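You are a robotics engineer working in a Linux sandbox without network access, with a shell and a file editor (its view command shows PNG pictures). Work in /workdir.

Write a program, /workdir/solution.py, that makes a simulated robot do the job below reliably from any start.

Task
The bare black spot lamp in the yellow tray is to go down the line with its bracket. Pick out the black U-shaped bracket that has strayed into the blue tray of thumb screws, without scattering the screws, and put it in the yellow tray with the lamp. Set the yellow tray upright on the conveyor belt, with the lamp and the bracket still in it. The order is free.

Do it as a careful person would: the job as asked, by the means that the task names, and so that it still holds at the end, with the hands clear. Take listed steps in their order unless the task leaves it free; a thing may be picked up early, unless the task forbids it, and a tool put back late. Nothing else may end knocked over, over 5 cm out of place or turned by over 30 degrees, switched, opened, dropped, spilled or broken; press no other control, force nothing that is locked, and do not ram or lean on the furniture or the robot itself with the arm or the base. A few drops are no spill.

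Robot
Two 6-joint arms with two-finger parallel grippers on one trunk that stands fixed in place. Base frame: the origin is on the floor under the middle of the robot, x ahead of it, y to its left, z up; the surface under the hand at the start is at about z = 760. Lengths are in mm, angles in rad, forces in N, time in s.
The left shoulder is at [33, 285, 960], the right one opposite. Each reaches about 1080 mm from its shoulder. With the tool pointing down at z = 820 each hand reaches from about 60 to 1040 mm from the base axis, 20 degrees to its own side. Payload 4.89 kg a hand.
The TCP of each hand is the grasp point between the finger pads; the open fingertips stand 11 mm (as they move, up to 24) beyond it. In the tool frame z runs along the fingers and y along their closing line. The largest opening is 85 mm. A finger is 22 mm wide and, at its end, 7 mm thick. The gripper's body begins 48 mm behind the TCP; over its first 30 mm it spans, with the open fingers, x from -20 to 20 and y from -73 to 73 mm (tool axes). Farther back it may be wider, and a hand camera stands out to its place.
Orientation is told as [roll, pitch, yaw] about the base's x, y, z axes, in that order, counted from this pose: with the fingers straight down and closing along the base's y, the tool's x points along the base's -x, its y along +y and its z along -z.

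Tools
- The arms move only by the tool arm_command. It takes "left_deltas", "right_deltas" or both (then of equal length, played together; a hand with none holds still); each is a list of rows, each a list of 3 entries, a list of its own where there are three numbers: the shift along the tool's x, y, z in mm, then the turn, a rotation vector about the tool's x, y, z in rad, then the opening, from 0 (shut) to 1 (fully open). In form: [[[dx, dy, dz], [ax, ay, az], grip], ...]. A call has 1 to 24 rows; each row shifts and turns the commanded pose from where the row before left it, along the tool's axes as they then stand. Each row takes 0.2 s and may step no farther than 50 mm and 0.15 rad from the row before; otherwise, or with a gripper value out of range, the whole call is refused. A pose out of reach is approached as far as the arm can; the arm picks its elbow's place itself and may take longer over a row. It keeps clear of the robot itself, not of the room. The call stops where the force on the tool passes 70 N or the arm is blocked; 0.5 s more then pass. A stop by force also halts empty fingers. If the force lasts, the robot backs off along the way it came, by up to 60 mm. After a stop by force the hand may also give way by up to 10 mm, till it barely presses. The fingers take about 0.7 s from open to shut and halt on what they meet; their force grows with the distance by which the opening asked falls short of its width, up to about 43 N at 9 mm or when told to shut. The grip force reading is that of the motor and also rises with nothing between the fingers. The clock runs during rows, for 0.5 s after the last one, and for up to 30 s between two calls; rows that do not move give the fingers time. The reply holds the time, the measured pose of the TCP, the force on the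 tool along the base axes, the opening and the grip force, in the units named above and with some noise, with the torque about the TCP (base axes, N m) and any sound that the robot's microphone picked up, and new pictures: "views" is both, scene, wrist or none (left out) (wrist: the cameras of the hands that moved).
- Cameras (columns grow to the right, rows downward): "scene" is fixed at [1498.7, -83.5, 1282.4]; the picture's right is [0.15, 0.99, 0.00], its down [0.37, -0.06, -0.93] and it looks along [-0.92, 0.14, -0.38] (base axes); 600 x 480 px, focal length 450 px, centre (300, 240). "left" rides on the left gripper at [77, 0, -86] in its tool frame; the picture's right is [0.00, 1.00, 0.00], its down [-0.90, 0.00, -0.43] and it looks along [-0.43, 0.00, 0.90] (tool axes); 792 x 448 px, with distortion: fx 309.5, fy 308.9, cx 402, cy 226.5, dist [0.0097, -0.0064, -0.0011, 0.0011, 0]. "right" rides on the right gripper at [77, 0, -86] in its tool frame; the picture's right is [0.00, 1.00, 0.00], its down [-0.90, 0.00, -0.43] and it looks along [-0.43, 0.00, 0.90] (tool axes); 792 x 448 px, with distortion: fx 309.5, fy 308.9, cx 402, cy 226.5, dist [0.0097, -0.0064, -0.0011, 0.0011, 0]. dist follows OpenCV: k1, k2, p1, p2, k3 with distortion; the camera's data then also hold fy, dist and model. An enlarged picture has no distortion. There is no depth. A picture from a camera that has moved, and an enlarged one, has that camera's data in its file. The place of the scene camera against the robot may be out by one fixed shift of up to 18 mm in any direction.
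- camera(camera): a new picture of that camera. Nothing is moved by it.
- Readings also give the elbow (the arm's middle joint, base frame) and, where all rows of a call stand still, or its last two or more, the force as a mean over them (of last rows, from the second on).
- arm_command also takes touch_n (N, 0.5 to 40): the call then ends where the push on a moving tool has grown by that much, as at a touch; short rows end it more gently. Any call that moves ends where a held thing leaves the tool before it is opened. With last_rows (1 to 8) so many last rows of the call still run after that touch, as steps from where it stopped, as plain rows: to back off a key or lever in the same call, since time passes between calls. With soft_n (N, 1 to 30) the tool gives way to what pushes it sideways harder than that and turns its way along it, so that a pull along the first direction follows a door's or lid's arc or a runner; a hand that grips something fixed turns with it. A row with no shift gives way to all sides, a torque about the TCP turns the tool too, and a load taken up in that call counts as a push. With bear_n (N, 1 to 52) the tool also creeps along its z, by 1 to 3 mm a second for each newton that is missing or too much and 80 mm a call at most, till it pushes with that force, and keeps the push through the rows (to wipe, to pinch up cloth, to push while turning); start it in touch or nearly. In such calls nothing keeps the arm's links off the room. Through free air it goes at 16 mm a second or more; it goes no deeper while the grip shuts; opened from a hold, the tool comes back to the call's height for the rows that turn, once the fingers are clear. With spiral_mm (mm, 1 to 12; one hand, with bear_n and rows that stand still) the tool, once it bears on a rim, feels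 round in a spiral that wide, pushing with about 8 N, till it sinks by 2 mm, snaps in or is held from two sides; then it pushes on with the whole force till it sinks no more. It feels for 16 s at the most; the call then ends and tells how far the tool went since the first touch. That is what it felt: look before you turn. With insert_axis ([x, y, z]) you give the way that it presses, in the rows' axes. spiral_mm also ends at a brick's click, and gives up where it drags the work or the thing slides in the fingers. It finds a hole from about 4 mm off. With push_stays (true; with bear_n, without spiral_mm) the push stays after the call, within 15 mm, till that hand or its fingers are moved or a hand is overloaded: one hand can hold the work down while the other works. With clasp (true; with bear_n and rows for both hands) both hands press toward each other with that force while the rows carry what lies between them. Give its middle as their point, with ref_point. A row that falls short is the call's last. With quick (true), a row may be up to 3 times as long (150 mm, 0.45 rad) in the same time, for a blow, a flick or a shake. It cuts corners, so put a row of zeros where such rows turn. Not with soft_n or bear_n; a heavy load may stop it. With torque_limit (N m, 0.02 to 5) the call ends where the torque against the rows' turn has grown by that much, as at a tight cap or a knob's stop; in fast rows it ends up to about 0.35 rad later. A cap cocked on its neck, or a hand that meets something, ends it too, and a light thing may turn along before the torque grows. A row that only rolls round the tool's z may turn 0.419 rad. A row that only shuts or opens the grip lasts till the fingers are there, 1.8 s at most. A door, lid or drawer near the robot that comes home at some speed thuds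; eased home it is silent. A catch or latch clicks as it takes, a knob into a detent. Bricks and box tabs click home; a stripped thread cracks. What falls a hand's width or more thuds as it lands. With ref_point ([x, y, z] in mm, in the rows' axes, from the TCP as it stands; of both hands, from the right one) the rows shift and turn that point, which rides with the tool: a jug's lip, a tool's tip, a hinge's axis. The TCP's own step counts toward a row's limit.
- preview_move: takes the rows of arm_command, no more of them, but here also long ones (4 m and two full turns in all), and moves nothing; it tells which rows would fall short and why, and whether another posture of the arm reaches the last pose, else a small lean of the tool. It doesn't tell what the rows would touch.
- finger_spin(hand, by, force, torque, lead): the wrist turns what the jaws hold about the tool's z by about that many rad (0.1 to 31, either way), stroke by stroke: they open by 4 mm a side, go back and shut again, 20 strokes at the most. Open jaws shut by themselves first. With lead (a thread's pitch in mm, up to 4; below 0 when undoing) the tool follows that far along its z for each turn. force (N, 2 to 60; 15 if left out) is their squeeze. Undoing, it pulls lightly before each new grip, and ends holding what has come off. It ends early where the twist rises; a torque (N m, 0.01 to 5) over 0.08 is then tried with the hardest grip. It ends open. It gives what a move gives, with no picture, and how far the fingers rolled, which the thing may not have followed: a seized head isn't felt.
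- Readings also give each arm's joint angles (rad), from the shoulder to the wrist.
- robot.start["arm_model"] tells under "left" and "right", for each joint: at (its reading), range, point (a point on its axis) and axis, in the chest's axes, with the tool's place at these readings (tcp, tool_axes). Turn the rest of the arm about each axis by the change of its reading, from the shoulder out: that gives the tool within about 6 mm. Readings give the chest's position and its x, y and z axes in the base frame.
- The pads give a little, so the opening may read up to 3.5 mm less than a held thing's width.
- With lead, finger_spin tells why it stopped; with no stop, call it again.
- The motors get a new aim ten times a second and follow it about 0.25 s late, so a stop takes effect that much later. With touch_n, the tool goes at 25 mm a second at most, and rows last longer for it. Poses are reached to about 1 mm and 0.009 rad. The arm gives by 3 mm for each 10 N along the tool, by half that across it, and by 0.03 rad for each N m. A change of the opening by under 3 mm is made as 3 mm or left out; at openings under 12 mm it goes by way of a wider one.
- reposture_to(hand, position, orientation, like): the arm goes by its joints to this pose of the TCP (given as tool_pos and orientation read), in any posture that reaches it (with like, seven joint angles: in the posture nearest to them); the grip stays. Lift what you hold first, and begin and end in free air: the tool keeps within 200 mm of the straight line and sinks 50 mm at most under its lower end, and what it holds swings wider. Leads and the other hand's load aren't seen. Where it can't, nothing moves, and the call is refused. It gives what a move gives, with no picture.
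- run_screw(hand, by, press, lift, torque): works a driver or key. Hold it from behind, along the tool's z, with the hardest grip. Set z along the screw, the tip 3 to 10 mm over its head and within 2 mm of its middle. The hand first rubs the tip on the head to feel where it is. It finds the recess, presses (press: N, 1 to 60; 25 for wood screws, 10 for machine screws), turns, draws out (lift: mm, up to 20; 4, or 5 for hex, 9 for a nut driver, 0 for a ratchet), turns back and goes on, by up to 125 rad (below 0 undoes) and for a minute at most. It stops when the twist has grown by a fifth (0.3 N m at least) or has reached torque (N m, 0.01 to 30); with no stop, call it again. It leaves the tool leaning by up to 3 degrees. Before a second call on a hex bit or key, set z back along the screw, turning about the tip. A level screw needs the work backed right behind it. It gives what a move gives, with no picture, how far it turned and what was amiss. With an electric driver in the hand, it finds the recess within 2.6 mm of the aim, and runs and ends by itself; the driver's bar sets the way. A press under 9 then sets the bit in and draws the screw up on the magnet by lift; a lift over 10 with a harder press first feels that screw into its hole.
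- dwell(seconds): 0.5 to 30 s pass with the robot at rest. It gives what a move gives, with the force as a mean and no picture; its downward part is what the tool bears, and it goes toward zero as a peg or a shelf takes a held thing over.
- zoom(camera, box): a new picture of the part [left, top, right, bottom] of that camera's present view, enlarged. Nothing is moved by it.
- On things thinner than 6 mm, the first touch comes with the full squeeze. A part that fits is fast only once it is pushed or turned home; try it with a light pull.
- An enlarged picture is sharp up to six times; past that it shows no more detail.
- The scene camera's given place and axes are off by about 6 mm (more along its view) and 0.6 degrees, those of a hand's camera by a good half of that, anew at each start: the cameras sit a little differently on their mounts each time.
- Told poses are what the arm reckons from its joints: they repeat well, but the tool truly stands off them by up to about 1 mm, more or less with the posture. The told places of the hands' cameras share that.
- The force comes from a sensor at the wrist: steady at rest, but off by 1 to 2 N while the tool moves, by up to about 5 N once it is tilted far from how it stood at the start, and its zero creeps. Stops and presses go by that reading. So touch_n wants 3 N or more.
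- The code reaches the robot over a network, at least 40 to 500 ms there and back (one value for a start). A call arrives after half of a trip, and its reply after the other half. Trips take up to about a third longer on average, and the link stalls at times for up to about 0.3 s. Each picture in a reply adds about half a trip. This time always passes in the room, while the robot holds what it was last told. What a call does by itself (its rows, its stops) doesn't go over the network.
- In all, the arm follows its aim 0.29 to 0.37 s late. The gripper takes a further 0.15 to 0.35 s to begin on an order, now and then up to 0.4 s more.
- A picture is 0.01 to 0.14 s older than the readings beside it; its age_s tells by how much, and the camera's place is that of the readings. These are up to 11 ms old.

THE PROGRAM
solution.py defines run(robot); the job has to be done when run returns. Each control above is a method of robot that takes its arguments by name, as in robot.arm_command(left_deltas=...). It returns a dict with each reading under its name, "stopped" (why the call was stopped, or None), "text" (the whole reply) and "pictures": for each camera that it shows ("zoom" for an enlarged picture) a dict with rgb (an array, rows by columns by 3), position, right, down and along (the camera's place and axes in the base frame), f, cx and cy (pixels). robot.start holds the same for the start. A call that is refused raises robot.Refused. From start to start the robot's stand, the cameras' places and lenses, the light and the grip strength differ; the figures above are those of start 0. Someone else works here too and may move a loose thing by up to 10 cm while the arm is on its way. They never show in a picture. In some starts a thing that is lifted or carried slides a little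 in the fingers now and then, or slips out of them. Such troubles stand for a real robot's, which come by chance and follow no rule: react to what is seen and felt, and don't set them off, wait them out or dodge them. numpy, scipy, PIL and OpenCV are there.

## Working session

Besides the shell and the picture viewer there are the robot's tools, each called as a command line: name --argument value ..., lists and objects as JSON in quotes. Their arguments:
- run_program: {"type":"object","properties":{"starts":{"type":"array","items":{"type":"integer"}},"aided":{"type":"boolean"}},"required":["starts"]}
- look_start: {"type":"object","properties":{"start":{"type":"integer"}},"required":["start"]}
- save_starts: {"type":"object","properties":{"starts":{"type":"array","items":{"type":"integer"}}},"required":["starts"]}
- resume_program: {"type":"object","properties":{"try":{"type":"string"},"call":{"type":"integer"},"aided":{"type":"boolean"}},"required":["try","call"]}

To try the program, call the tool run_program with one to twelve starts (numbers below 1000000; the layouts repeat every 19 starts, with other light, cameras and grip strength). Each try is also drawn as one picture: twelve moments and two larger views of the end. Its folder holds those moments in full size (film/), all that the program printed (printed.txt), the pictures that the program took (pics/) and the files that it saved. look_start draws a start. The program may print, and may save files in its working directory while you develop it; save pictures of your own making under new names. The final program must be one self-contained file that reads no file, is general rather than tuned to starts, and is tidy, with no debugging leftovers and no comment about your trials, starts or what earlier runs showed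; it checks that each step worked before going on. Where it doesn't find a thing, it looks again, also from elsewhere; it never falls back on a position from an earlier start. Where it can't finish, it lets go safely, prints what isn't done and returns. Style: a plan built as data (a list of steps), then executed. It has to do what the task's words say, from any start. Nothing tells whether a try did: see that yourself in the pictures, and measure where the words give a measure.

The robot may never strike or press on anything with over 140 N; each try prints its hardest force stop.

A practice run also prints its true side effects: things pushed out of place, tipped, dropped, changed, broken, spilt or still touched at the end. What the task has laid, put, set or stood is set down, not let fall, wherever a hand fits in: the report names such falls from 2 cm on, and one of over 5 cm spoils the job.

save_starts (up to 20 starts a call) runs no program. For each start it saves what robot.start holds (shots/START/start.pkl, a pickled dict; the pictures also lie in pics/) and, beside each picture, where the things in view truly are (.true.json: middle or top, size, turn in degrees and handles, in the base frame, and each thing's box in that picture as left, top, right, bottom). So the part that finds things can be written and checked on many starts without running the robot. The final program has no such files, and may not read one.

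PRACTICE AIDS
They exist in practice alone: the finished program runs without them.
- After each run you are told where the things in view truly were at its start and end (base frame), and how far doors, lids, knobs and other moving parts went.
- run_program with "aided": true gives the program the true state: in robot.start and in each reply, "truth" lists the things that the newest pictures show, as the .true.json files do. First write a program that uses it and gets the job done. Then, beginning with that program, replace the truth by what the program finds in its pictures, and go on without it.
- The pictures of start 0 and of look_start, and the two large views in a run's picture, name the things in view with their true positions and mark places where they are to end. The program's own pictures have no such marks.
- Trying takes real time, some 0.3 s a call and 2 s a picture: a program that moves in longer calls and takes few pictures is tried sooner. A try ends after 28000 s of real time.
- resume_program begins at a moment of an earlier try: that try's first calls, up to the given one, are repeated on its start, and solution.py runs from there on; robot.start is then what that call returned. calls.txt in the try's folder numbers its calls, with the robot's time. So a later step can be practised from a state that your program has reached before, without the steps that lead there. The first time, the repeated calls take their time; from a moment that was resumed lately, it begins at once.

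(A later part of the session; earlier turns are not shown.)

View /workdir/runs/015_start5000/film.png

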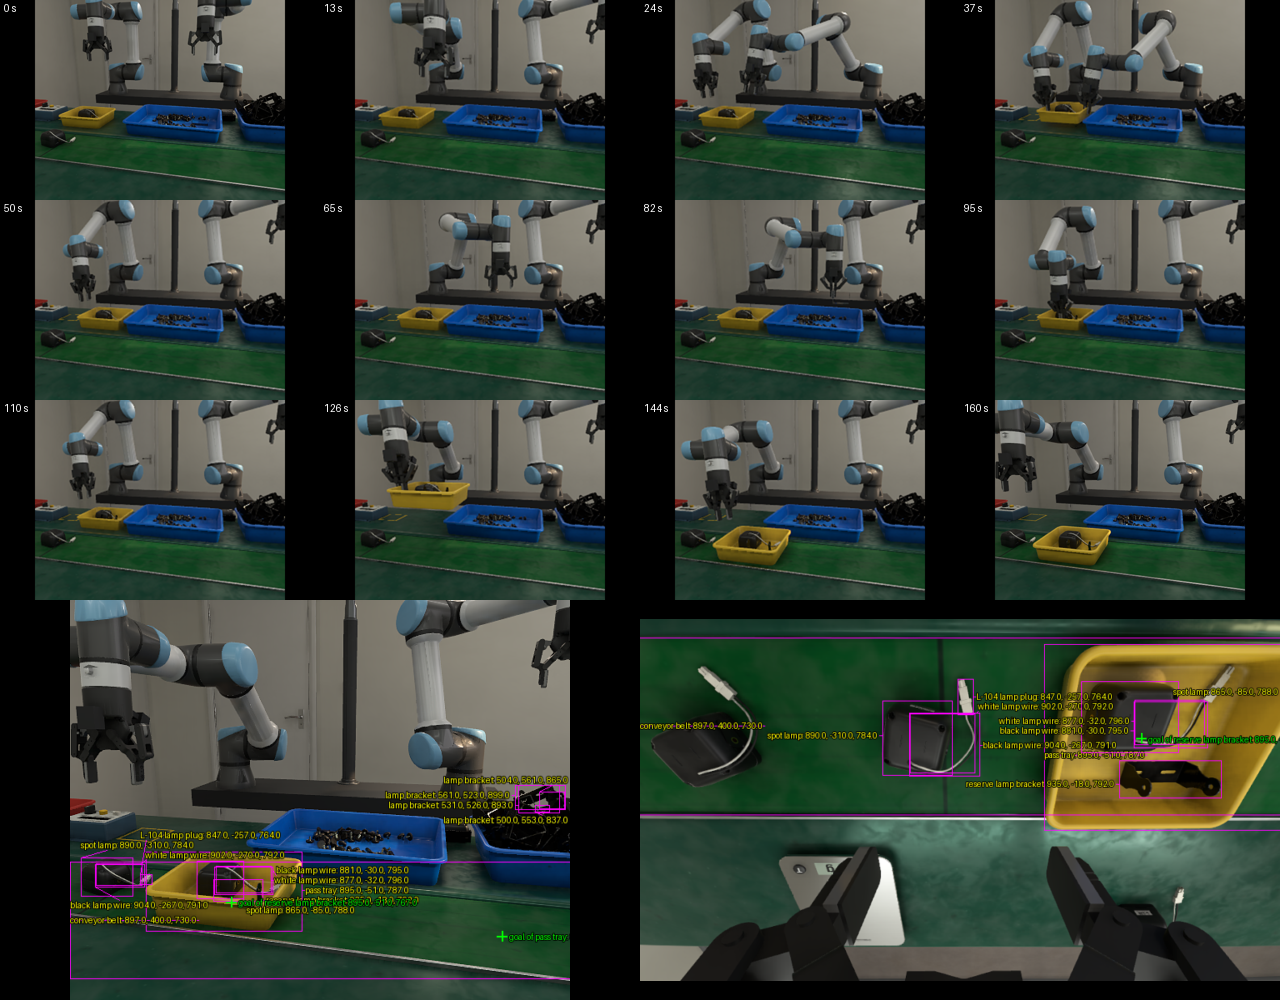

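```bash
cd /workdir; for s in 5000 5004; do echo == $s; awk '/choose the holds/{f=1} f' runs/015_start$s/log.txt | grep -v TEXT | cut -c1-170; done
```

```text
== 5000
STEP choose the holds and the place on the belt
STEP take the tray by its walls
 #52 r 4  t 109.5 [622.8, -337.3, 900.6] [0.152, -0.145, -0.018] F [0.4, 0.0, 0.5] gap 40.8 0.0 
 #53 PIC right bracket [672.0, -186.0, 792.0] -90.0 0 tray [631.0, -219.0, 787.0] -90.0 0
   FIT fit_tray 0.74 [634.9, -219.7, 760.0] [0.0, 0.0, -0.0]
 #54 r 2  t 111.3 [628.6, -331.7, 861.8] [0.152, -0.145, -0.018] F [-0.8, 0.1, 0.3] gap 40.8 0.1 
 #55 r 14 T t 114.9 [636.7, -323.7, 808.0] [0.152, -0.145, -0.018] F [0.4, -0.6, 1.0] gap 40.8 0.0 
 #56 PIC right bracket [672.0, -186.0, 792.0] -90.0 0 tray [631.0, -219.0, 787.0] -90.0 0
   FIT fit_tray 0.78 [633.4, -218.7, 760.0] [0.0, 0.0, 0.0]
 #57 r 3  t 117.8 [636.7, -323.8, 808.0] [0.148, -0.145, -0.019] F [0.1, -0.3, 1.1] gap 8.3 44.3 
STEP carry the tray over the belt
 #58 r 13  t 121.3 [637.0, -324.5, 988.2] [0.152, -0.143, -0.018] F [0.0, -0.5, -2.5] gap 8.3 44.0 
 #59 r 21  t 126.3 [903.2, -155.7, 986.6] [0.152, -0.144, -0.01] F [-0.4, -0.5, -2.9] gap 8.3 43.9 
STEP set the tray down on the belt
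 #60 r 24 T t 132.0 [902.6, -156.0, 891.6] [0.152, -0.146, -0.01] F [0.1, -0.2, -2.8] gap 8.3 43.7 
 #61 r 18 T t 136.4 [902.5, -156.0, 819.4] [0.152, -0.144, -0.01] F [0.1, -0.5, -2.0] gap 8.3 43.7 
 #62 r 21 T t 138.7 [901.9, -155.9, 808.2] [0.154, -0.145, -0.011] F [-0.3, -0.2, -0.9] gap 8.3 43.8 stopped in row 8 (right hand): the force on the tool changed by as mu
 #63 r 3  t 140.7 [901.9, -155.9, 808.2] [0.152, -0.145, -0.011] F [0.2, 0.0, 0.8] gap 33.3 0.0 
 #64 r 5  t 142.6 [890.3, -168.1, 889.6] [0.153, -0.145, -0.01] F [0.4, -0.2, 0.1] gap 33.3 0.1 
STEP see that the tray stands on the belt with both in it
 #65 l 1  t 143.6 [450.2, 579.8, 1150.5] [0.001, -0.001, 0.0] F [-0.2, -0.1, -0.3] gap 85.3 0.1 
 #66 r 4  t 145.4 [853.2, -84.9, 1029.9] [-0.003, -0.189, 0.007] F [0.6, 0.5, 0.2] gap 85.3 0.0 
 #67 PIC right bracket [935.0, -18.0, 792.0] -89.0 0 tray [895.0, -51.0, 787.0] -89.0 0
   FIT search_tray 0.96 [898.3, -52.6, 759.0] [0.0, 0.0, 0.01]
   FIT search_bracket 0.50 [939.8, -20.2, 764.0] [0.0, 0.0, 1.63]
 #68 r 3  t 149.1 [891.0, -155.9, 963.7] [0.002, -0.124, 0.007] F [-0.4, -0.1, 0.5] gap 85.3 0.0 
 #69 PIC right bracket [935.0, -18.0, 792.0] -89.0 0 tray [895.0, -51.0, 787.0] -89.0 0
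 #70 r 2  t 150.7 [872.8, -73.1, 971.3] [-0.004, -0.194, 0.005] F [0.6, 0.2, 0.5] gap 85.3 0.1 
 #71 PIC right bracket [935.0, -18.0, 792.0] -89.0 0 tray [895.0, -51.0, 787.0] -89.0 0
   FIT search_bracket 0.59 [938.8, -20.8, 764.0] [0.0, 0.0, 1.62]
 #72 r 4  t 155.9 [825.3, 62.5, 1002.2] [-0.004, -0.321, 0.005] F [0.5, -0.2, 0.8] gap 85.3 0.0 
 #73 PIC right bracket [935.0, -18.0, 792.0] -89.0 0 tray [895.0, -51.0, 787.0] -89.0 0
 #74 r 3  t 157.7 [774.7, -52.9, 1017.2] [0.003, -0.452, 0.007] F [0.5, -0.4, 0.3] gap 85.3 0.1 
 #75 PIC right bracket [935.0, -18.0, 792.0] -89.0 0 tray [895.0, -51.0, 787.0] -89.0 0
 #76 r 6  t 160.2 [901.7, -257.2, 978.8] [0.001, -0.056, 0.007] F [-0.4, -0.2, -0.5] gap 85.3 0.1 
 #77 PIC right bracket [935.0, -18.0, 792.0] -89.0 0 tray [895.0, -51.0, 787.0] -89.0 0
   FIT search_bracket 0.56 [939.3, -20.3, 764.0] [0.0, 0.0, 1.61]
== 5004
STEP choose the holds and the place on the belt
STEP take the tray by its walls
 #52 r 4  t 105.5 [552.5, -386.8, 901.0] [0.152, -0.147, -0.173] F [1.1, -0.5, -0.3] gap 41.2 0.0 
 #53 l 18  t 109.8 [656.1, -162.2, 927.8] [-0.145, -0.143, -0.124] F [0.2, -0.7, 0.2] gap 40.9 0.1 
 #54 PIC right bracket [666.0, -250.0, 794.0] -98.0 1 tray [621.0, -277.0, 789.0] -98.0 1
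   FIT fit_tray 0.79 [621.2, -277.5, 760.0] [0.0, 0.0, 2.99]
 #55 l 4  t 111.8 [660.1, -169.0, 859.1] [-0.149, -0.146, -0.124] F [0.8, 0.1, 0.2] gap 40.9 0.0 
 #55 r 4  t 111.8 [557.6, -381.8, 861.1] [0.152, -0.147, -0.173] F [1.4, 0.1, -0.2] gap 41.2 0.1 
 #56 l 14 T t 115.5 [666.1, -177.1, 810.2] [-0.147, -0.145, -0.124] F [-0.2, 0.5, 0.2] gap 40.9 0.1 stopped in row 14 (left hand): the force on the tool changed by as muc
 #56 r 14 T t 115.5 [566.0, -375.7, 813.1] [0.152, -0.147, -0.173] F [0.9, -0.7, -0.7] gap 41.2 0.1 stopped in row 14 (left hand): the force on the tool changed by as muc
 #57 PIC right bracket [666.0, -252.0, 794.0] -98.0 1 tray [621.0, -277.0, 789.0] -98.0 1
   FIT fit_tray 0.73 [621.2, -276.5, 760.0] [0.0, 0.0, 3.0]
 #58 l 3  t 118.3 [666.3, -176.7, 810.4] [-0.147, -0.146, -0.124] F [0.0, 1.8, -0.3] gap 8.4 19.7 
 #58 r 3  t 118.3 [565.8, -375.9, 813.0] [0.15, -0.147, -0.171] F [-0.6, -2.3, -0.8] gap 8.4 20.5 
STEP carry the tray over the belt
 #59 l 8  t 120.7 [666.5, -176.9, 915.6] [-0.146, -0.146, -0.127] F [-0.4, 0.2, -2.2] gap 8.4 20.1 
 #59 r 8  t 120.7 [565.5, -376.2, 918.0] [0.15, -0.145, -0.171] F [1.4, -0.2, -1.9] gap 8.4 19.4 
 #60 l 24  t 126.5 [864.9, 171.7, 915.0] [-0.15, -0.143, 0.009] F [-1.7, 0.7, -1.6] gap 8.4 19.3 
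 #60 r 24  t 126.5 [791.7, -39.1, 918.1] [0.155, -0.143, -0.036] F [1.0, -1.4, -0.8] gap 8.4 19.8 
 #61 l 5  t 128.2 [880.1, 198.7, 915.1] [-0.15, -0.145, 0.019] F [-0.4, 1.4, -1.5] gap 8.4 19.8 
 #61 r 5  t 128.2 [809.2, -13.2, 917.8] [0.15, -0.15, -0.023] F [0.4, -1.6, -1.1] gap 8.4 19.7 
STEP set the tray down on the belt
 #62 l 24 T t 133.9 [879.2, 198.7, 821.8] [-0.15, -0.145, 0.019] F [-1.0, -0.3, -2.0] gap 8.4 19.5 
 #62 r 24 T t 133.9 [809.0, -13.5, 824.7] [0.15, -0.152, -0.019] F [1.3, -0.2, -1.9] gap 8.4 20.1 
 #63 l 21 T t 136.0 [879.3, 198.7, 812.0] [-0.147, -0.143, 0.02] F [-0.1, 0.0, -2.0] gap 8.4 19.7 stopped in row 7 (right hand): the force on the tool changed by as muc
 #63 r 21 T t 136.0 [809.1, -13.3, 814.8] [0.153, -0.152, -0.021] F [0.4, -0.9, -0.4] gap 8.4 19.7 stopped in row 7 (right hand): the force on the tool changed by as muc
 #64 l 3  t 138.0 [879.3, 198.7, 812.0] [-0.147, -0.143, 0.02] F [0.5, 0.0, -0.1] gap 33.6 0.1 
 #64 r 3  t 138.0 [809.1, -13.3, 814.8] [0.153, -0.152, -0.021] F [0.8, -0.7, -0.1] gap 32.5 0.1 
 #65 l 4  t 139.6 [867.4, 210.2, 889.5] [-0.147, -0.143, 0.02] F [0.1, 0.4, -0.1] gap 33.6 0.1 
 #65 r 4  t 139.6 [796.9, -25.3, 889.4] [0.153, -0.152, -0.021] F [0.9, -1.0, -0.4] gap 32.5 0.0 
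STEP see that the tray stands on the belt with both in it
 #66 l 14  t 143.2 [450.9, 579.1, 1151.8] [0.0, -0.001, -0.002] F [0.1, 0.4, 0.5] gap 84.7 0.1 
 #67 r 4  t 145.4 [794.1, 35.3, 1032.2] [-0.002, -0.215, 0.002] F [1.3, -0.2, 0.2] gap 85.1 0.1 
 #68 PIC right bracket [890.0, 125.0, 792.0] -90.0 0 tray [849.0, 93.0, 787.0] -90.0 0
   FIT search_tray 0.96 [851.4, 92.5, 757.0] [0.0, 0.0, -0.0]
   FIT search_bracket 0.65 [891.2, 124.8, 764.0] [0.0, 0.0, 1.57]
```

run_program --starts '[1000,1001,1002,1003,1004,1005,6000,6001,6002,6003,6004,6005]' --aided true

```text
start 1000: the program ran to its end; ended at 163 s after 68 calls; force stops 0; side effects: stock bracket was dropped, not set down; reserve lamp bracket was let fall 8 cm into its place; picture: runs/016_start1000/film.png
truly, at the start (base frame, mm): reserve lamp bracket middle [510.0, 180.0, 792.0], turned -90.0 degrees; pass tray middle [580.0, -368.0, 787.0], turned -90.0 degrees; conveyor belt middle [847.0, 350.0, 730.0], turned -90.0 degrees; thumb screw middle [609.0, 162.0, 777.0], turned 105.0 degrees; thumb screw middle [579.0, 159.0, 771.0], turned 111.0 degrees; thumb screw middle [648.0, 207.0, 774.0], turned 47.0 degrees; thumb screw middle [650.0, 168.0, 775.0], turned 117.0 degrees; thumb screw middle [558.0, 152.0, 777.0], turned -24.0 degrees; thumb screw middle [590.0, 153.0, 774.0], turned -129.0 degrees; thumb screw middle [626.0, 135.0, 771.0], turned -100.0 degrees; thumb screw middle [625.0, 152.0, 774.0], turned 133.0 degrees; thumb screw middle [597.0, 126.0, 774.0], turned 37.0 degrees; thumb screw middle [643.0, 135.0, 774.0], turned -65.0 degrees; thumb screw middle [641.0, 168.0, 774.0], turned 110.0 degrees; thumb screw middle [570.0, 140.0, 774.0], turned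 -64.0 degrees; thumb screw middle [607.0, 141.0, 772.0], turned -130.0 degrees
truly, at the end (base frame, mm): reserve lamp bracket middle [873.0, 16.0, 802.0], turned 164.0 degrees; pass tray middle [847.0, -12.0, 787.0], turned -90.0 degrees; conveyor belt middle [847.0, 350.0, 730.0], turned -90.0 degrees; white lamp wire middle [830.0, 7.0, 796.0]; black lamp wire middle [834.0, 9.0, 795.0]; spot lamp middle [817.0, -46.0, 788.0], turned -90.0 degrees; lamp bracket middle [482.0, 619.0, 900.0], turned 85.0 degrees; lamp bracket middle [454.0, 601.0, 896.0], turned 83.0 degrees; L-103 lamp plug middle [789.0, 57.0, 768.0], turned 67.0 degrees; lamp bracket middle [511.0, 473.0, 899.0], turned -68.0 degrees; lamp bracket middle [563.0, 546.0, 876.0], turned -159.0 degrees; lamp bracket middle [481.0, 476.0, 893.0], turned -144.0 degrees; lamp bracket middle [454.0, 511.0, 865.0], turned 152.0 degrees; lamp bracket middle [559.0, 520.0, 865.0], turned 101.0 degrees; lamp bracket middle [588.0, 604.0, 865.0], turned -162.0 degrees; lamp bracket middle [557.0, 552.0, 866.0], turned 24.0 degrees
truly, parts that move: test button slides from 0 (shut) to 4 (open) mm: -0 at the start, -0 to -0 on the way, -0 at the end; tester power switch turns from 0 (shut) to 90 (open) degrees: 0 at the start, 0 to 0 on the way, 0 at the end
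bracket dropped at share 0.90
Setback at 'put the bracket in the yellow tray': the bracket slipped out of the fingers.
solution.py:884: UserWarning: Gimbal lock detected. Setting third angle to zero since it is not possible to uniquely determine all angles.
  fit = search_bracket(views + [self.arms.look_at(point, offset) for offset in SLANT_VIEWS], area)
solution.py:893: UserWarning: Gimbal lock detected. Setting third angle to zero since it is not possible to uniquely determine all angles.
  fit = search_bracket([self.tray_view], floor)
Done: the yellow tray stands on the belt with the lamp and the bracket in it.

start 1001: the program ran to its end; ended at 168 s after 84 calls; force stops 0; side effects: none; picture: runs/016_start1001/film.png
truly, at the start (base frame, mm): reserve lamp bracket middle [510.0, 230.0, 792.0], turned -90.0 degrees; pass tray middle [580.0, -318.0, 787.0], turned -90.0 degrees; conveyor belt middle [847.0, 400.0, 730.0], turned -90.0 degrees; white lamp wire middle [564.0, -298.0, 796.0]; black lamp wire middle [567.0, -296.0, 795.0]; lamp bracket middle [606.0, 471.0, 882.0], turned -136.0 degrees; lamp bracket middle [597.0, 474.0, 866.0], turned -32.0 degrees; L-103 lamp plug middle [521.0, -250.0, 768.0], turned 70.0 degrees; lamp bracket middle [603.0, 469.0, 854.0], turned 73.0 degrees; lamp bracket middle [520.0, 443.0, 847.0], turned -40.0 degrees; lamp bracket middle [572.0, 478.0, 859.0], turned 117.0 degrees; spot lamp middle [550.0, -350.0, 788.0], turned -90.0 degrees; lamp bracket middle [603.0, 489.0, 865.0], turned -110.0 degrees; thumb screw middle [508.0, 4.0, 772.0], turned -84.0 degrees; thumb screw middle [673.0, 275.0, 771.0], turned 91.0 degrees; thumb screw middle [648.0, 257.0, 774.0], turned 47.0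 degrees
truly, at the end (base frame, mm): reserve lamp bracket middle [868.0, -7.0, 779.0], turned 132.0 degrees; pass tray middle [849.0, -13.0, 787.0], turned -90.0 degrees; conveyor belt middle [847.0, 400.0, 730.0], turned -90.0 degrees; white lamp wire middle [852.0, -270.0, 792.0]; black lamp wire middle [854.0, -267.0, 791.0]; spot lamp middle [840.0, -310.0, 784.0], turned -104.0 degrees; L-104 lamp plug middle [797.0, -257.0, 764.0], turned 104.0 degrees; lamp bracket middle [482.0, 669.0, 900.0], turned 85.0 degrees; spot lamp middle [818.0, -45.0, 788.0], turned -90.0 degrees; lamp bracket middle [511.0, 523.0, 899.0], turned -68.0 degrees; lamp bracket middle [481.0, 526.0, 893.0], turned -144.0 degrees; lamp bracket middle [454.0, 651.0, 896.0], turned 83.0 degrees; lamp bracket middle [563.0, 596.0, 876.0], turned -159.0 degrees; lamp bracket middle [454.0, 561.0, 865.0], turned 152.0 degrees; white lamp wire middle [836.0, 1.0, 789.0]; black lamp wire middle [839.0, 4.0, 787.0]
truly, parts that move: test button slides from 0 (shut) to 4 (open) mm: -0 at the start, -0 to -0 on the way, -0 at the end; tester power switch turns from 0 (shut) to 90 (open) degrees: 0 at the start, 0 to 0 on the way, 0 at the end
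bracket dropped at share 0.61
Setback at 'put the bracket in the yellow tray': the bracket slipped out of the fingers.
Done: the yellow tray stands on the belt with the lamp and the bracket in it.

start 1002: the program ran to its end; ended at 145 s after 64 calls; force stops 0; side effects: stock bracket was dropped, not set down; reserve lamp bracket was let fall 9 cm into its place; picture: runs/016_start1002/film.png
truly, at the start (base frame, mm): reserve lamp bracket middle [510.0, 230.0, 792.0], turned -90.0 degrees; pass tray middle [580.0, -318.0, 787.0], turned -90.0 degrees; conveyor belt middle [847.0, 400.0, 730.0], turned -90.0 degrees; white lamp wire middle [564.0, -298.0, 796.0]; black lamp wire middle [567.0, -296.0, 795.0]; thumb screw middle [558.0, 202.0, 777.0], turned -24.0 degrees; thumb screw middle [462.0, 169.0, 782.0], turned 152.0 degrees; thumb screw middle [455.0, 153.0, 777.0], turned 44.0 degrees; thumb screw middle [579.0, 209.0, 771.0], turned 111.0 degrees; thumb screw middle [570.0, 157.0, 771.0], turned 33.0 degrees; thumb screw middle [463.0, 119.0, 780.0], turned -32.0 degrees; thumb screw middle [472.0, 150.0, 772.0], turned -97.0 degrees; thumb screw middle [570.0, 190.0, 774.0], turned -64.0 degrees; screw tray middle [554.0, 120.0, 790.0], turned -92.0 degrees; thumb screw middle [597.0, 176.0, 774.0], turned 37.0 degrees; thumb screw middle [588.0, 150.0, 771.0], turned -138.0 degrees
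truly, at the end (base frame, mm): reserve lamp bracket middle [870.0, 22.0, 802.0], turned 162.0 degrees; pass tray middle [848.0, -11.0, 787.0], turned -91.0 degrees; conveyor belt middle [847.0, 400.0, 730.0], turned -90.0 degrees; white lamp wire middle [832.0, 8.0, 796.0]; black lamp wire middle [835.0, 10.0, 795.0]; spot lamp middle [817.0, -45.0, 788.0], turned -91.0 degrees; lamp bracket middle [511.0, 523.0, 899.0], turned -68.0 degrees; L-103 lamp plug middle [792.0, 60.0, 768.0], turned 65.0 degrees; lamp bracket middle [481.0, 526.0, 893.0], turned -144.0 degrees; lamp bracket middle [454.0, 651.0, 896.0], turned 83.0 degrees; lamp bracket middle [563.0, 596.0, 876.0], turned -159.0 degrees; lamp bracket middle [454.0, 561.0, 865.0], turned 152.0 degrees; lamp bracket middle [559.0, 570.0, 865.0], turned 101.0 degrees; lamp bracket middle [465.0, 616.0, 860.0], turned -24.0 degrees; lamp bracket middle [504.0, 613.0, 845.0], turned 24.0 degrees; lamp bracket middle [450.0, 553.0, 837.0], turned -106.0 degrees
truly, parts that move: test button slides from 0 (shut) to 4 (open) mm: -0 at the start, -0 to -0 on the way, -0 at the end; tester power switch turns from 0 (shut) to 90 (open) degrees: 0 at the start, 0 to 0 on the way, 0 at the end
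bracket dropped at share 0.88
Setback at 'put the bracket in the yellow tray': the bracket slipped out of the fingers.
solution.py:881: UserWarning: Gimbal lock detected. Setting third angle to zero since it is not possible to uniquely determine all angles.
  fit = search_bracket(views, area)
solution.py:938: UserWarning: Gimbal lock detected. Setting third angle to zero since it is not possible to uniquely determine all angles.
  fit = fit_bracket([self.arms.view()], self.bracket)
solution.py:893: UserWarning: Gimbal lock detected. Setting third angle to zero since it is not possible to uniquely determine all angles.
  fit = search_bracket([self.tray_view], floor)
Done: the yellow tray stands on the belt with the lamp and the bracket in it.

start 1003: the program ran to its end; ended at 183 s after 87 calls; force stops 0; side effects: none; picture: runs/016_start1003/film.png
truly, at the start (base frame, mm): reserve lamp bracket middle [510.0, 230.0, 792.0], turned -90.0 degrees; pass tray middle [580.0, -318.0, 787.0], turned -90.0 degrees; conveyor belt middle [847.0, 400.0, 730.0], turned -90.0 degrees; black lamp wire middle [567.0, -296.0, 795.0]; white lamp wire middle [564.0, -298.0, 796.0]; L-103 lamp plug middle [521.0, -250.0, 768.0], turned 70.0 degrees; spot lamp middle [550.0, -350.0, 788.0], turned -90.0 degrees; lamp bracket middle [520.0, 443.0, 847.0], turned -40.0 degrees; lamp bracket middle [469.0, 420.0, 862.0], turned 140.0 degrees; lamp bracket middle [597.0, 474.0, 866.0], turned -32.0 degrees; lamp bracket middle [474.0, 448.0, 855.0], turned -135.0 degrees; lamp bracket middle [511.0, 523.0, 899.0], turned -68.0 degrees; lamp bracket middle [572.0, 478.0, 859.0], turned 117.0 degrees; lamp bracket middle [606.0, 471.0, 882.0], turned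 -136.0 degrees; thumb screw middle [441.0, 246.0, 774.0], turned 36.0 degrees; lamp bracket middle [603.0, 469.0, 854.0], turned 73.0 degrees
truly, at the end (base frame, mm): reserve lamp bracket middle [862.0, -2.0, 778.0], turned 135.0 degrees; pass tray middle [846.0, -11.0, 787.0], turned -90.0 degrees; conveyor belt middle [847.0, 400.0, 730.0], turned -90.0 degrees; black lamp wire middle [854.0, -267.0, 791.0]; white lamp wire middle [852.0, -270.0, 792.0]; spot lamp middle [840.0, -310.0, 784.0], turned -104.0 degrees; L-104 lamp plug middle [797.0, -257.0, 764.0], turned 104.0 degrees; spot lamp middle [816.0, -44.0, 788.0], turned -90.0 degrees; lamp bracket middle [482.0, 669.0, 900.0], turned 85.0 degrees; lamp bracket middle [511.0, 523.0, 899.0], turned -68.0 degrees; lamp bracket middle [481.0, 526.0, 893.0], turned -144.0 degrees; lamp bracket middle [454.0, 651.0, 896.0], turned 83.0 degrees; white lamp wire middle [830.0, 3.0, 789.0]; lamp bracket middle [563.0, 596.0, 876.0], turned -159.0 degrees; black lamp wire middle [834.0, 5.0, 788.0]; lamp bracket middle [454.0, 561.0, 865.0], turned 152.0 degrees
truly, parts that move: test button slides from 0 (shut) to 4 (open) mm: -0 at the start, -0 to -0 on the way, -0 at the end; tester power switch turns from 0 (shut) to 90 (open) degrees: 0 at the start, 0 to 0 on the way, 0 at the end
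bracket dropped at share 0.19
Setback at 'put the bracket in the yellow tray': the bracket slipped out of the fingers.
Done: the yellow tray stands on the belt with the lamp and the bracket in it.

start 1004: the program ran to its end; ended at 965 s after 376 calls; force stops 0; side effects: none; picture: runs/016_start1004/film.png
truly, at the start (base frame, mm): reserve lamp bracket middle [510.0, 230.0, 792.0], turned -90.0 degrees; pass tray middle [580.0, -318.0, 787.0], turned -90.0 degrees; conveyor belt middle [847.0, 400.0, 730.0], turned -90.0 degrees; white lamp wire middle [564.0, -298.0, 796.0]; black lamp wire middle [567.0, -296.0, 795.0]; L-103 lamp plug middle [521.0, -250.0, 768.0], turned 70.0 degrees; spot lamp middle [550.0, -350.0, 788.0], turned -90.0 degrees; lamp bracket middle [520.0, 443.0, 847.0], turned -40.0 degrees; lamp bracket middle [469.0, 420.0, 862.0], turned 140.0 degrees; thumb screw middle [558.0, 202.0, 777.0], turned -24.0 degrees; thumb screw middle [462.0, 169.0, 782.0], turned 152.0 degrees; thumb screw middle [455.0, 153.0, 777.0], turned 44.0 degrees; thumb screw middle [579.0, 209.0, 771.0], turned 111.0 degrees; thumb screw middle [472.0, 150.0, 772.0], turned -97.0 degrees; thumb screw middle [463.0, 119.0, 780.0], turned -32.0 degrees; thumb screw middle [570.0, 157.0, 771.0], turned 33.0 degrees
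truly, at the end (base frame, mm): reserve lamp bracket middle [861.0, 1.0, 792.0], turned 112.0 degrees; pass tray middle [848.0, -54.0, 787.0], turned -90.0 degrees; conveyor belt middle [847.0, 400.0, 730.0], turned -90.0 degrees; white lamp wire middle [383.0, 421.0, 792.0]; lamp bracket middle [431.0, 450.0, 839.0], turned -28.0 degrees; black lamp wire middle [387.0, 422.0, 793.0]; spot lamp middle [387.0, 361.0, 784.0], turned -88.0 degrees; lamp bracket middle [469.0, 420.0, 862.0], turned 140.0 degrees; lamp bracket middle [447.0, 472.0, 847.0], turned 125.0 degrees; thumb screw middle [388.0, 326.0, 781.0], turned 161.0 degrees; lamp bracket middle [474.0, 448.0, 855.0], turned -135.0 degrees; lamp bracket middle [405.0, 362.0, 781.0], turned -88.0 degrees; lamp bracket middle [520.0, 443.0, 847.0], turned -40.0 degrees; lamp bracket middle [482.0, 669.0, 900.0], turned 85.0 degrees; lamp bracket middle [511.0, 523.0, 899.0], turned -68.0 degrees; lamp bracket middle [481.0, 526.0, 893.0], turned -144.0 degrees
truly, parts that move: test button slides from 0 (shut) to 4 (open) mm: -0 at the start, -0 to -0 on the way, -0 at the end; tester power switch turns from 0 (shut) to 90 (open) degrees: 0 at the start, 0 to 0 on the way, 0 at the end
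bracket dropped at share 0.80
Setback at 'put the bracket in the yellow tray': the bracket slipped out of the fingers.
Setback at 'pick the bracket up': the fingers met something above the bracket.
solution.py:881: UserWarning: Gimbal lock detected. Setting third angle to zero since it is not possible to uniquely determine all angles.
  fit = search_bracket(views, area)
solution.py:884: UserWarning: Gimbal lock detected. Setting third angle to zero since it is not possible to uniquely determine all angles.
  fit = search_bracket(views + [self.arms.look_at(point, offset) for offset in SLANT_VIEWS], area)
Setback at 'take the tray by its walls': the fingers met something at the tray's rim.
Setback at 'see that the tray stands on the belt with both in it': the bracket is not in the yellow tray.
solution.py:874: UserWarning: Gimbal lock detected. Setting third angle to zero since it is not possible to uniquely determine all angles.
  fit = search_bracket([view], area)
Setback at 'find the bracket': the bracket was not found.
Setback at 'find the bracket': the bracket was not found.
Setback at 'find the bracket': the bracket was not found.
Setback at 'find the bracket': a hand did not get to its place: the arm fell short.
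Not done: find the bracket; pick the bracket up; put the bracket in the yellow tray; find the conveyor belt; see that the lamp and the bracket are in the tray; choose the holds and the place on the belt; take the tray by its walls; carry the tray over the belt; set the tray down on the belt; see that the tray stands on the belt with both in it.

start 1005: the program ran to its end; ended at 129 s after 64 calls; force stops 0; side effects: none; picture: runs/016_start1005/film.png
truly, at the start (base frame, mm): reserve lamp bracket middle [510.0, 230.0, 792.0], turned -90.0 degrees; pass tray middle [580.0, -318.0, 787.0], turned -90.0 degrees; conveyor belt middle [847.0, 400.0, 730.0], turned -90.0 degrees; white lamp wire middle [564.0, -298.0, 796.0]; black lamp wire middle [567.0, -296.0, 795.0]; L-103 lamp plug middle [521.0, -250.0, 768.0], turned 70.0 degrees; spot lamp middle [550.0, -350.0, 788.0], turned -90.0 degrees; lamp bracket middle [520.0, 443.0, 847.0], turned -40.0 degrees; thumb screw middle [508.0, 4.0, 772.0], turned -84.0 degrees; lamp bracket middle [469.0, 420.0, 862.0], turned 140.0 degrees; thumb screw middle [478.0, 14.0, 771.0], turned 24.0 degrees; thumb screw middle [499.0, 26.0, 771.0], turned -176.0 degrees; L-104 lamp plug middle [797.0, -257.0, 764.0], turned 104.0 degrees; thumb screw middle [485.0, 30.0, 771.0], turned -170.0 degrees; thumb screw middle [450.0, 12.0, 775.0], turned 173.0 degrees; lamp bracket middle [597.0, 474.0, 866.0], turned -32.0 degrees
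truly, at the end (base frame, mm): reserve lamp bracket middle [887.0, 15.0, 792.0], turned -89.0 degrees; pass tray middle [847.0, -16.0, 787.0], turned -90.0 degrees; conveyor belt middle [847.0, 400.0, 730.0], turned -90.0 degrees; white lamp wire middle [830.0, 4.0, 796.0]; black lamp wire middle [833.0, 6.0, 795.0]; spot lamp middle [817.0, -49.0, 788.0], turned -90.0 degrees; lamp bracket middle [482.0, 669.0, 900.0], turned 85.0 degrees; lamp bracket middle [511.0, 523.0, 899.0], turned -68.0 degrees; L-103 lamp plug middle [787.0, 54.0, 768.0], turned 67.0 degrees; lamp bracket middle [481.0, 526.0, 893.0], turned -144.0 degrees; lamp bracket middle [454.0, 651.0, 896.0], turned 83.0 degrees; lamp bracket middle [563.0, 596.0, 876.0], turned -159.0 degrees; lamp bracket middle [454.0, 561.0, 865.0], turned 152.0 degrees; lamp bracket middle [559.0, 570.0, 865.0], turned 101.0 degrees; lamp bracket middle [465.0, 616.0, 860.0], turned -24.0 degrees; lamp bracket middle [496.0, 693.0, 874.0], turned -99.0 degrees
truly, parts that move: test button slides from 0 (shut) to 4 (open) mm: -0 at the start, -0 to -0 on the way, -0 at the end; tester power switch turns from 0 (shut) to 90 (open) degrees: 0 at the start, 0 to 0 on the way, 0 at the end
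bracket dropped at share 0.08
Setback at 'put the bracket in the yellow tray': the bracket slipped out of the fingers.
Done: the yellow tray stands on the belt with the lamp and the bracket in it.

start 6000: the program ran to its end; ended at 146 s after 71 calls; force stops 0; side effects: none; picture: runs/016_start6000/film.png
truly, at the start (base frame, mm): reserve lamp bracket middle [510.0, 230.0, 792.0], turned -90.0 degrees; pass tray middle [580.0, -318.0, 787.0], turned -90.0 degrees; conveyor belt middle [847.0, 400.0, 730.0], turned -90.0 degrees; lamp bracket middle [606.0, 471.0, 882.0], turned -136.0 degrees; lamp bracket middle [597.0, 474.0, 866.0], turned -32.0 degrees; white lamp wire middle [564.0, -298.0, 796.0]; black lamp wire middle [567.0, -296.0, 795.0]; lamp bracket middle [603.0, 469.0, 854.0], turned 73.0 degrees; spot lamp middle [550.0, -350.0, 788.0], turned -90.0 degrees; lamp bracket middle [572.0, 478.0, 859.0], turned 117.0 degrees; lamp bracket middle [603.0, 489.0, 865.0], turned -110.0 degrees; lamp bracket middle [520.0, 443.0, 847.0], turned -40.0 degrees; lamp bracket middle [608.0, 545.0, 880.0], turned 24.0 degrees; lamp bracket middle [602.0, 429.0, 811.0], turned 1.0 degrees; lamp bracket middle [575.0, 468.0, 805.0], turned -29.0 degrees; thumb screw middle [673.0, 275.0, 771.0], turned 91.0 degrees
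truly, at the end (base frame, mm): reserve lamp bracket middle [889.0, 17.0, 792.0], turned -90.0 degrees; pass tray middle [848.0, -17.0, 787.0], turned -90.0 degrees; conveyor belt middle [847.0, 400.0, 730.0], turned -90.0 degrees; white lamp wire middle [833.0, 3.0, 796.0]; black lamp wire middle [836.0, 5.0, 795.0]; spot lamp middle [818.0, -50.0, 788.0], turned -90.0 degrees; lamp bracket middle [511.0, 523.0, 899.0], turned -68.0 degrees; L-103 lamp plug middle [790.0, 51.0, 768.0], turned 70.0 degrees; lamp bracket middle [481.0, 526.0, 893.0], turned -144.0 degrees; lamp bracket middle [563.0, 596.0, 876.0], turned -159.0 degrees; lamp bracket middle [559.0, 570.0, 865.0], turned 101.0 degrees; lamp bracket middle [504.0, 613.0, 845.0], turned 24.0 degrees; lamp bracket middle [450.0, 553.0, 837.0], turned -106.0 degrees; lamp bracket middle [557.0, 602.0, 866.0], turned 24.0 degrees; lamp bracket middle [496.0, 545.0, 839.0], turned 104.0 degrees; lamp bracket middle [608.0, 545.0, 880.0], turned 24.0 degrees
truly, parts that move: test button slides from 0 (shut) to 4 (open) mm: -0 at the start, -0 to -0 on the way, -0 at the end; tester power switch turns from 0 (shut) to 90 (open) degrees: 0 at the start, 0 to 0 on the way, 0 at the end
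bracket moved by (-30, 0, 0) yaw 0.50 height 7.10000000000025
Done: the yellow tray stands on the belt with the lamp and the bracket in it.

start 6001: the program ran to its end; ended at 159 s after 70 calls; force stops 0; side effects: none; picture: runs/016_start6001/film.png
truly, at the start (base frame, mm): reserve lamp bracket middle [510.0, 230.0, 792.0], turned -90.0 degrees; pass tray middle [580.0, -318.0, 787.0], turned -90.0 degrees; conveyor belt middle [847.0, 400.0, 730.0], turned -90.0 degrees; lamp bracket middle [597.0, 474.0, 866.0], turned -32.0 degrees; lamp bracket middle [606.0, 471.0, 882.0], turned -136.0 degrees; lamp bracket middle [603.0, 469.0, 854.0], turned 73.0 degrees; lamp bracket middle [520.0, 443.0, 847.0], turned -40.0 degrees; lamp bracket middle [572.0, 478.0, 859.0], turned 117.0 degrees; lamp bracket middle [603.0, 489.0, 865.0], turned -110.0 degrees; thumb screw middle [648.0, 257.0, 774.0], turned 47.0 degrees; thumb screw middle [673.0, 275.0, 771.0], turned 91.0 degrees; lamp bracket middle [602.0, 429.0, 811.0], turned 1.0 degrees; thumb screw middle [650.0, 218.0, 775.0], turned 117.0 degrees; lamp bracket middle [469.0, 420.0, 862.0], turned 140.0 degrees; thumb screw middle [660.0, 246.0, 772.0], turned 150.0 degrees; lamp bracket middle [575.0, 468.0, 805.0], turned -29.0 degrees
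truly, at the end (base frame, mm): reserve lamp bracket middle [890.0, 17.0, 792.0], turned -89.0 degrees; pass tray middle [849.0, -18.0, 787.0], turned -89.0 degrees; conveyor belt middle [847.0, 400.0, 730.0], turned -90.0 degrees; white lamp wire middle [833.0, 2.0, 796.0]; black lamp wire middle [836.0, 5.0, 795.0]; spot lamp middle [820.0, -50.0, 788.0], turned -89.0 degrees; lamp bracket middle [482.0, 669.0, 900.0], turned 85.0 degrees; lamp bracket middle [511.0, 523.0, 899.0], turned -68.0 degrees; L-103 lamp plug middle [790.0, 50.0, 768.0], turned 71.0 degrees; lamp bracket middle [481.0, 526.0, 893.0], turned -144.0 degrees; lamp bracket middle [454.0, 651.0, 896.0], turned 83.0 degrees; lamp bracket middle [563.0, 596.0, 876.0], turned -159.0 degrees; lamp bracket middle [454.0, 561.0, 865.0], turned 152.0 degrees; lamp bracket middle [559.0, 570.0, 865.0], turned 101.0 degrees; lamp bracket middle [465.0, 616.0, 860.0], turned -24.0 degrees; lamp bracket middle [496.0, 693.0, 874.0], turned -99.0 degrees
truly, parts that move: test button slides from 0 (shut) to 4 (open) mm: -0 at the start, -0 to -0 on the way, -0 at the end; tester power switch turns from 0 (shut) to 90 (open) degrees: 0 at the start, 0 to 0 on the way, 0 at the end
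bracket moved by (0, 25, 0) yaw 1.20 height 1.9000000000002046
Done: the yellow tray stands on the belt with the lamp and the bracket in it.

start 6002: the program ran to its end; ended at 156 s after 69 calls; force stops 0; side effects: none; picture: runs/016_start6002/film.png
truly, at the start (base frame, mm): reserve lamp bracket middle [510.0, 230.0, 792.0], turned -90.0 degrees; pass tray middle [580.0, -318.0, 787.0], turned -90.0 degrees; conveyor belt middle [847.0, 400.0, 730.0], turned -90.0 degrees; white lamp wire middle [564.0, -298.0, 796.0]; black lamp wire middle [567.0, -296.0, 795.0]; L-103 lamp plug middle [521.0, -250.0, 768.0], turned 70.0 degrees; spot lamp middle [550.0, -350.0, 788.0], turned -90.0 degrees; lamp bracket middle [520.0, 443.0, 847.0], turned -40.0 degrees; lamp bracket middle [469.0, 420.0, 862.0], turned 140.0 degrees; lamp bracket middle [597.0, 474.0, 866.0], turned -32.0 degrees; thumb screw middle [462.0, 169.0, 782.0], turned 152.0 degrees; thumb screw middle [558.0, 202.0, 777.0], turned -24.0 degrees; lamp bracket middle [606.0, 471.0, 882.0], turned -136.0 degrees; thumb screw middle [455.0, 153.0, 777.0], turned 44.0 degrees; lamp bracket middle [572.0, 478.0, 859.0], turned 117.0 degrees; lamp bracket middle [474.0, 448.0, 855.0], turned -135.0 degrees
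truly, at the end (base frame, mm): reserve lamp bracket middle [888.0, -17.0, 792.0], turned -90.0 degrees; pass tray middle [846.0, -17.0, 787.0], turned -90.0 degrees; conveyor belt middle [847.0, 400.0, 730.0], turned -90.0 degrees; white lamp wire middle [830.0, 3.0, 796.0]; black lamp wire middle [834.0, 5.0, 795.0]; spot lamp middle [816.0, -50.0, 788.0], turned -90.0 degrees; lamp bracket middle [482.0, 669.0, 900.0], turned 85.0 degrees; lamp bracket middle [511.0, 523.0, 899.0], turned -68.0 degrees; L-103 lamp plug middle [788.0, 52.0, 768.0], turned 69.0 degrees; lamp bracket middle [481.0, 526.0, 893.0], turned -144.0 degrees; lamp bracket middle [454.0, 651.0, 896.0], turned 83.0 degrees; lamp bracket middle [563.0, 596.0, 876.0], turned -159.0 degrees; lamp bracket middle [454.0, 561.0, 865.0], turned 152.0 degrees; lamp bracket middle [559.0, 570.0, 865.0], turned 101.0 degrees; lamp bracket middle [465.0, 616.0, 860.0], turned -24.0 degrees; lamp bracket middle [496.0, 693.0, 874.0], turned -99.0 degrees
truly, parts that move: test button slides from 0 (shut) to 4 (open) mm: -0 at the start, -0 to -0 on the way, -0 at the end; tester power switch turns from 0 (shut) to 90 (open) degrees: 0 at the start, 0 to 0 on the way, 0 at the end
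bracket moved by (-45, -20, 0) yaw 0.00 height 26.000000000000227
solution.py:874: UserWarning: Gimbal lock detected. Setting third angle to zero since it is not possible to uniquely determine all angles.
  fit = search_bracket([view], area)
Done: the yellow tray stands on the belt with the lamp and the bracket in it.

start 6003: the program ran to its end; ended at 145 s after 70 calls; force stops 0; side effects: none; picture: runs/016_start6003/film.png
truly, at the start (base frame, mm): reserve lamp bracket middle [510.0, 230.0, 792.0], turned -90.0 degrees; pass tray middle [580.0, -318.0, 787.0], turned -90.0 degrees; conveyor belt middle [847.0, 400.0, 730.0], turned -90.0 degrees; white lamp wire middle [564.0, -298.0, 796.0]; black lamp wire middle [567.0, -296.0, 795.0]; lamp bracket middle [520.0, 443.0, 847.0], turned -40.0 degrees; lamp bracket middle [469.0, 420.0, 862.0], turned 140.0 degrees; L-103 lamp plug middle [521.0, -250.0, 768.0], turned 70.0 degrees; spot lamp middle [550.0, -350.0, 788.0], turned -90.0 degrees; lamp bracket middle [597.0, 474.0, 866.0], turned -32.0 degrees; thumb screw middle [462.0, 169.0, 782.0], turned 152.0 degrees; thumb screw middle [558.0, 202.0, 777.0], turned -24.0 degrees; thumb screw middle [455.0, 153.0, 777.0], turned 44.0 degrees; lamp bracket middle [606.0, 471.0, 882.0], turned -136.0 degrees; thumb screw middle [441.0, 246.0, 774.0], turned 36.0 degrees; thumb screw middle [579.0, 209.0, 771.0], turned 111.0 degrees
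truly, at the end (base frame, mm): reserve lamp bracket middle [888.0, 18.0, 792.0], turned -90.0 degrees; pass tray middle [848.0, -12.0, 787.0], turned -90.0 degrees; conveyor belt middle [847.0, 400.0, 730.0], turned -90.0 degrees; white lamp wire middle [832.0, 8.0, 796.0]; black lamp wire middle [835.0, 10.0, 795.0]; spot lamp middle [818.0, -45.0, 788.0], turned -90.0 degrees; lamp bracket middle [482.0, 669.0, 900.0], turned 85.0 degrees; lamp bracket middle [511.0, 523.0, 899.0], turned -68.0 degrees; L-103 lamp plug middle [790.0, 56.0, 768.0], turned 69.0 degrees; lamp bracket middle [481.0, 526.0, 893.0], turned -144.0 degrees; lamp bracket middle [454.0, 651.0, 896.0], turned 83.0 degrees; lamp bracket middle [563.0, 596.0, 876.0], turned -159.0 degrees; lamp bracket middle [454.0, 561.0, 865.0], turned 152.0 degrees; lamp bracket middle [559.0, 570.0, 865.0], turned 101.0 degrees; lamp bracket middle [465.0, 616.0, 860.0], turned -24.0 degrees; lamp bracket middle [496.0, 693.0, 874.0], turned -99.0 degrees
truly, parts that move: test button slides from 0 (shut) to 4 (open) mm: -0 at the start, -0 to -0 on the way, -0 at the end; tester power switch turns from 0 (shut) to 90 (open) degrees: 0 at the start, 0 to 0 on the way, 0 at the end
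bracket moved by (10, 30, 0) yaw -0.60 height 1.5000000000001137
Done: the yellow tray stands on the belt with the lamp and the bracket in it.

start 6004: the program ran to its end; ended at 221 s after 94 calls; force stops 0; side effects: none; picture: runs/016_start6004/film.png
truly, at the start (base frame, mm): reserve lamp bracket middle [560.0, 230.0, 792.0], turned -90.0 degrees; pass tray middle [630.0, -318.0, 787.0], turned -90.0 degrees; conveyor belt middle [897.0, 400.0, 730.0], turned -90.0 degrees; white lamp wire middle [614.0, -298.0, 796.0]; black lamp wire middle [617.0, -296.0, 795.0]; L-103 lamp plug middle [571.0, -250.0, 768.0], turned 70.0 degrees; spot lamp middle [600.0, -350.0, 788.0], turned -90.0 degrees; lamp bracket middle [519.0, 420.0, 862.0], turned 140.0 degrees; lamp bracket middle [570.0, 443.0, 847.0], turned -40.0 degrees; thumb screw middle [505.0, 153.0, 777.0], turned 44.0 degrees; thumb screw middle [512.0, 169.0, 782.0], turned 152.0 degrees; thumb screw middle [500.0, 12.0, 775.0], turned 173.0 degrees; thumb screw middle [528.0, 14.0, 771.0], turned 24.0 degrees; thumb screw middle [491.0, 230.0, 771.0], turned 144.0 degrees; thumb screw middle [491.0, 246.0, 774.0], turned 36.0 degrees; thumb screw middle [489.0, 193.0, 771.0], turned 129.0 degrees
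truly, at the end (base frame, mm): reserve lamp bracket middle [939.0, 24.0, 778.0], turned -91.0 degrees; pass tray middle [897.0, -16.0, 787.0], turned -90.0 degrees; conveyor belt middle [897.0, 400.0, 730.0], turned -90.0 degrees; white lamp wire middle [902.0, -270.0, 792.0]; black lamp wire middle [904.0, -267.0, 791.0]; spot lamp middle [890.0, -310.0, 784.0], turned -104.0 degrees; L-104 lamp plug middle [847.0, -257.0, 764.0], turned 104.0 degrees; spot lamp middle [866.0, -48.0, 788.0], turned -90.0 degrees; lamp bracket middle [532.0, 669.0, 900.0], turned 85.0 degrees; lamp bracket middle [561.0, 523.0, 899.0], turned -68.0 degrees; lamp bracket middle [504.0, 651.0, 896.0], turned 83.0 degrees; lamp bracket middle [531.0, 526.0, 893.0], turned -144.0 degrees; white lamp wire middle [879.0, 4.0, 796.0]; black lamp wire middle [883.0, 6.0, 795.0]; lamp bracket middle [504.0, 561.0, 865.0], turned 152.0 degrees; lamp bracket middle [515.0, 616.0, 860.0], turned -24.0 degrees
truly, parts that move: test button slides from 0 (shut) to 4 (open) mm: -0 at the start, -0 to -0 on the way, -0 at the end; tester power switch turns from 0 (shut) to 90 (open) degrees: 0 at the start, 0 to 0 on the way, 0 at the end
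bracket moved by (-60, 30, 0) yaw 0.00 height 20.999999999999886
Done: the yellow tray stands on the belt with the lamp and the bracket in it.

start 6005: the program ran to its end; ended at 167 s after 70 calls; force stops 0; side effects: none; picture: runs/016_start6005/film.png
truly, at the start (base frame, mm): reserve lamp bracket middle [510.0, 180.0, 792.0], turned -90.0 degrees; pass tray middle [580.0, -368.0, 787.0], turned -90.0 degrees; conveyor belt middle [847.0, 350.0, 730.0], turned -90.0 degrees; lamp bracket middle [520.0, 393.0, 847.0], turned -40.0 degrees; white lamp wire middle [564.0, -348.0, 796.0]; black lamp wire middle [567.0, -346.0, 795.0]; lamp bracket middle [469.0, 370.0, 862.0], turned 140.0 degrees; thumb screw middle [558.0, 152.0, 777.0], turned -24.0 degrees; spot lamp middle [550.0, -400.0, 788.0], turned -90.0 degrees; thumb screw middle [579.0, 159.0, 771.0], turned 111.0 degrees; thumb screw middle [462.0, 119.0, 782.0], turned 152.0 degrees; thumb screw middle [570.0, 140.0, 774.0], turned -64.0 degrees; thumb screw middle [570.0, 107.0, 771.0], turned 33.0 degrees; thumb screw middle [455.0, 103.0, 777.0], turned 44.0 degrees; thumb screw middle [590.0, 153.0, 774.0], turned -129.0 degrees; lamp bracket middle [597.0, 424.0, 866.0], turned -32.0 degrees
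truly, at the end (base frame, mm): reserve lamp bracket middle [889.0, -15.0, 792.0], turned -91.0 degrees; pass tray middle [846.0, -11.0, 787.0], turned -90.0 degrees; conveyor belt middle [847.0, 350.0, 730.0], turned -90.0 degrees; white lamp wire middle [829.0, 8.0, 796.0]; black lamp wire middle [833.0, 10.0, 795.0]; spot lamp middle [815.0, -44.0, 788.0], turned -90.0 degrees; lamp bracket middle [482.0, 619.0, 900.0], turned 85.0 degrees; lamp bracket middle [454.0, 601.0, 896.0], turned 83.0 degrees; L-103 lamp plug middle [788.0, 58.0, 768.0], turned 68.0 degrees; lamp bracket middle [511.0, 473.0, 899.0], turned -68.0 degrees; lamp bracket middle [563.0, 546.0, 876.0], turned -159.0 degrees; lamp bracket middle [481.0, 476.0, 893.0], turned -144.0 degrees; lamp bracket middle [465.0, 566.0, 860.0], turned -24.0 degrees; lamp bracket middle [454.0, 511.0, 865.0], turned 152.0 degrees; lamp bracket middle [504.0, 563.0, 845.0], turned 24.0 degrees; lamp bracket middle [559.0, 520.0, 865.0], turned 101.0 degrees
truly, parts that move: test button slides from 0 (shut) to 4 (open) mm: -0 at the start, -0 to -0 on the way, -0 at the end; tester power switch turns from 0 (shut) to 90 (open) degrees: 0 at the start, 0 to 0 on the way, 0 at the end
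bracket moved by (-20, -10, 0) yaw 1.57 height 1.2000000000000455
Done: the yellow tray stands on the belt with the lamp and the bracket in it.
```

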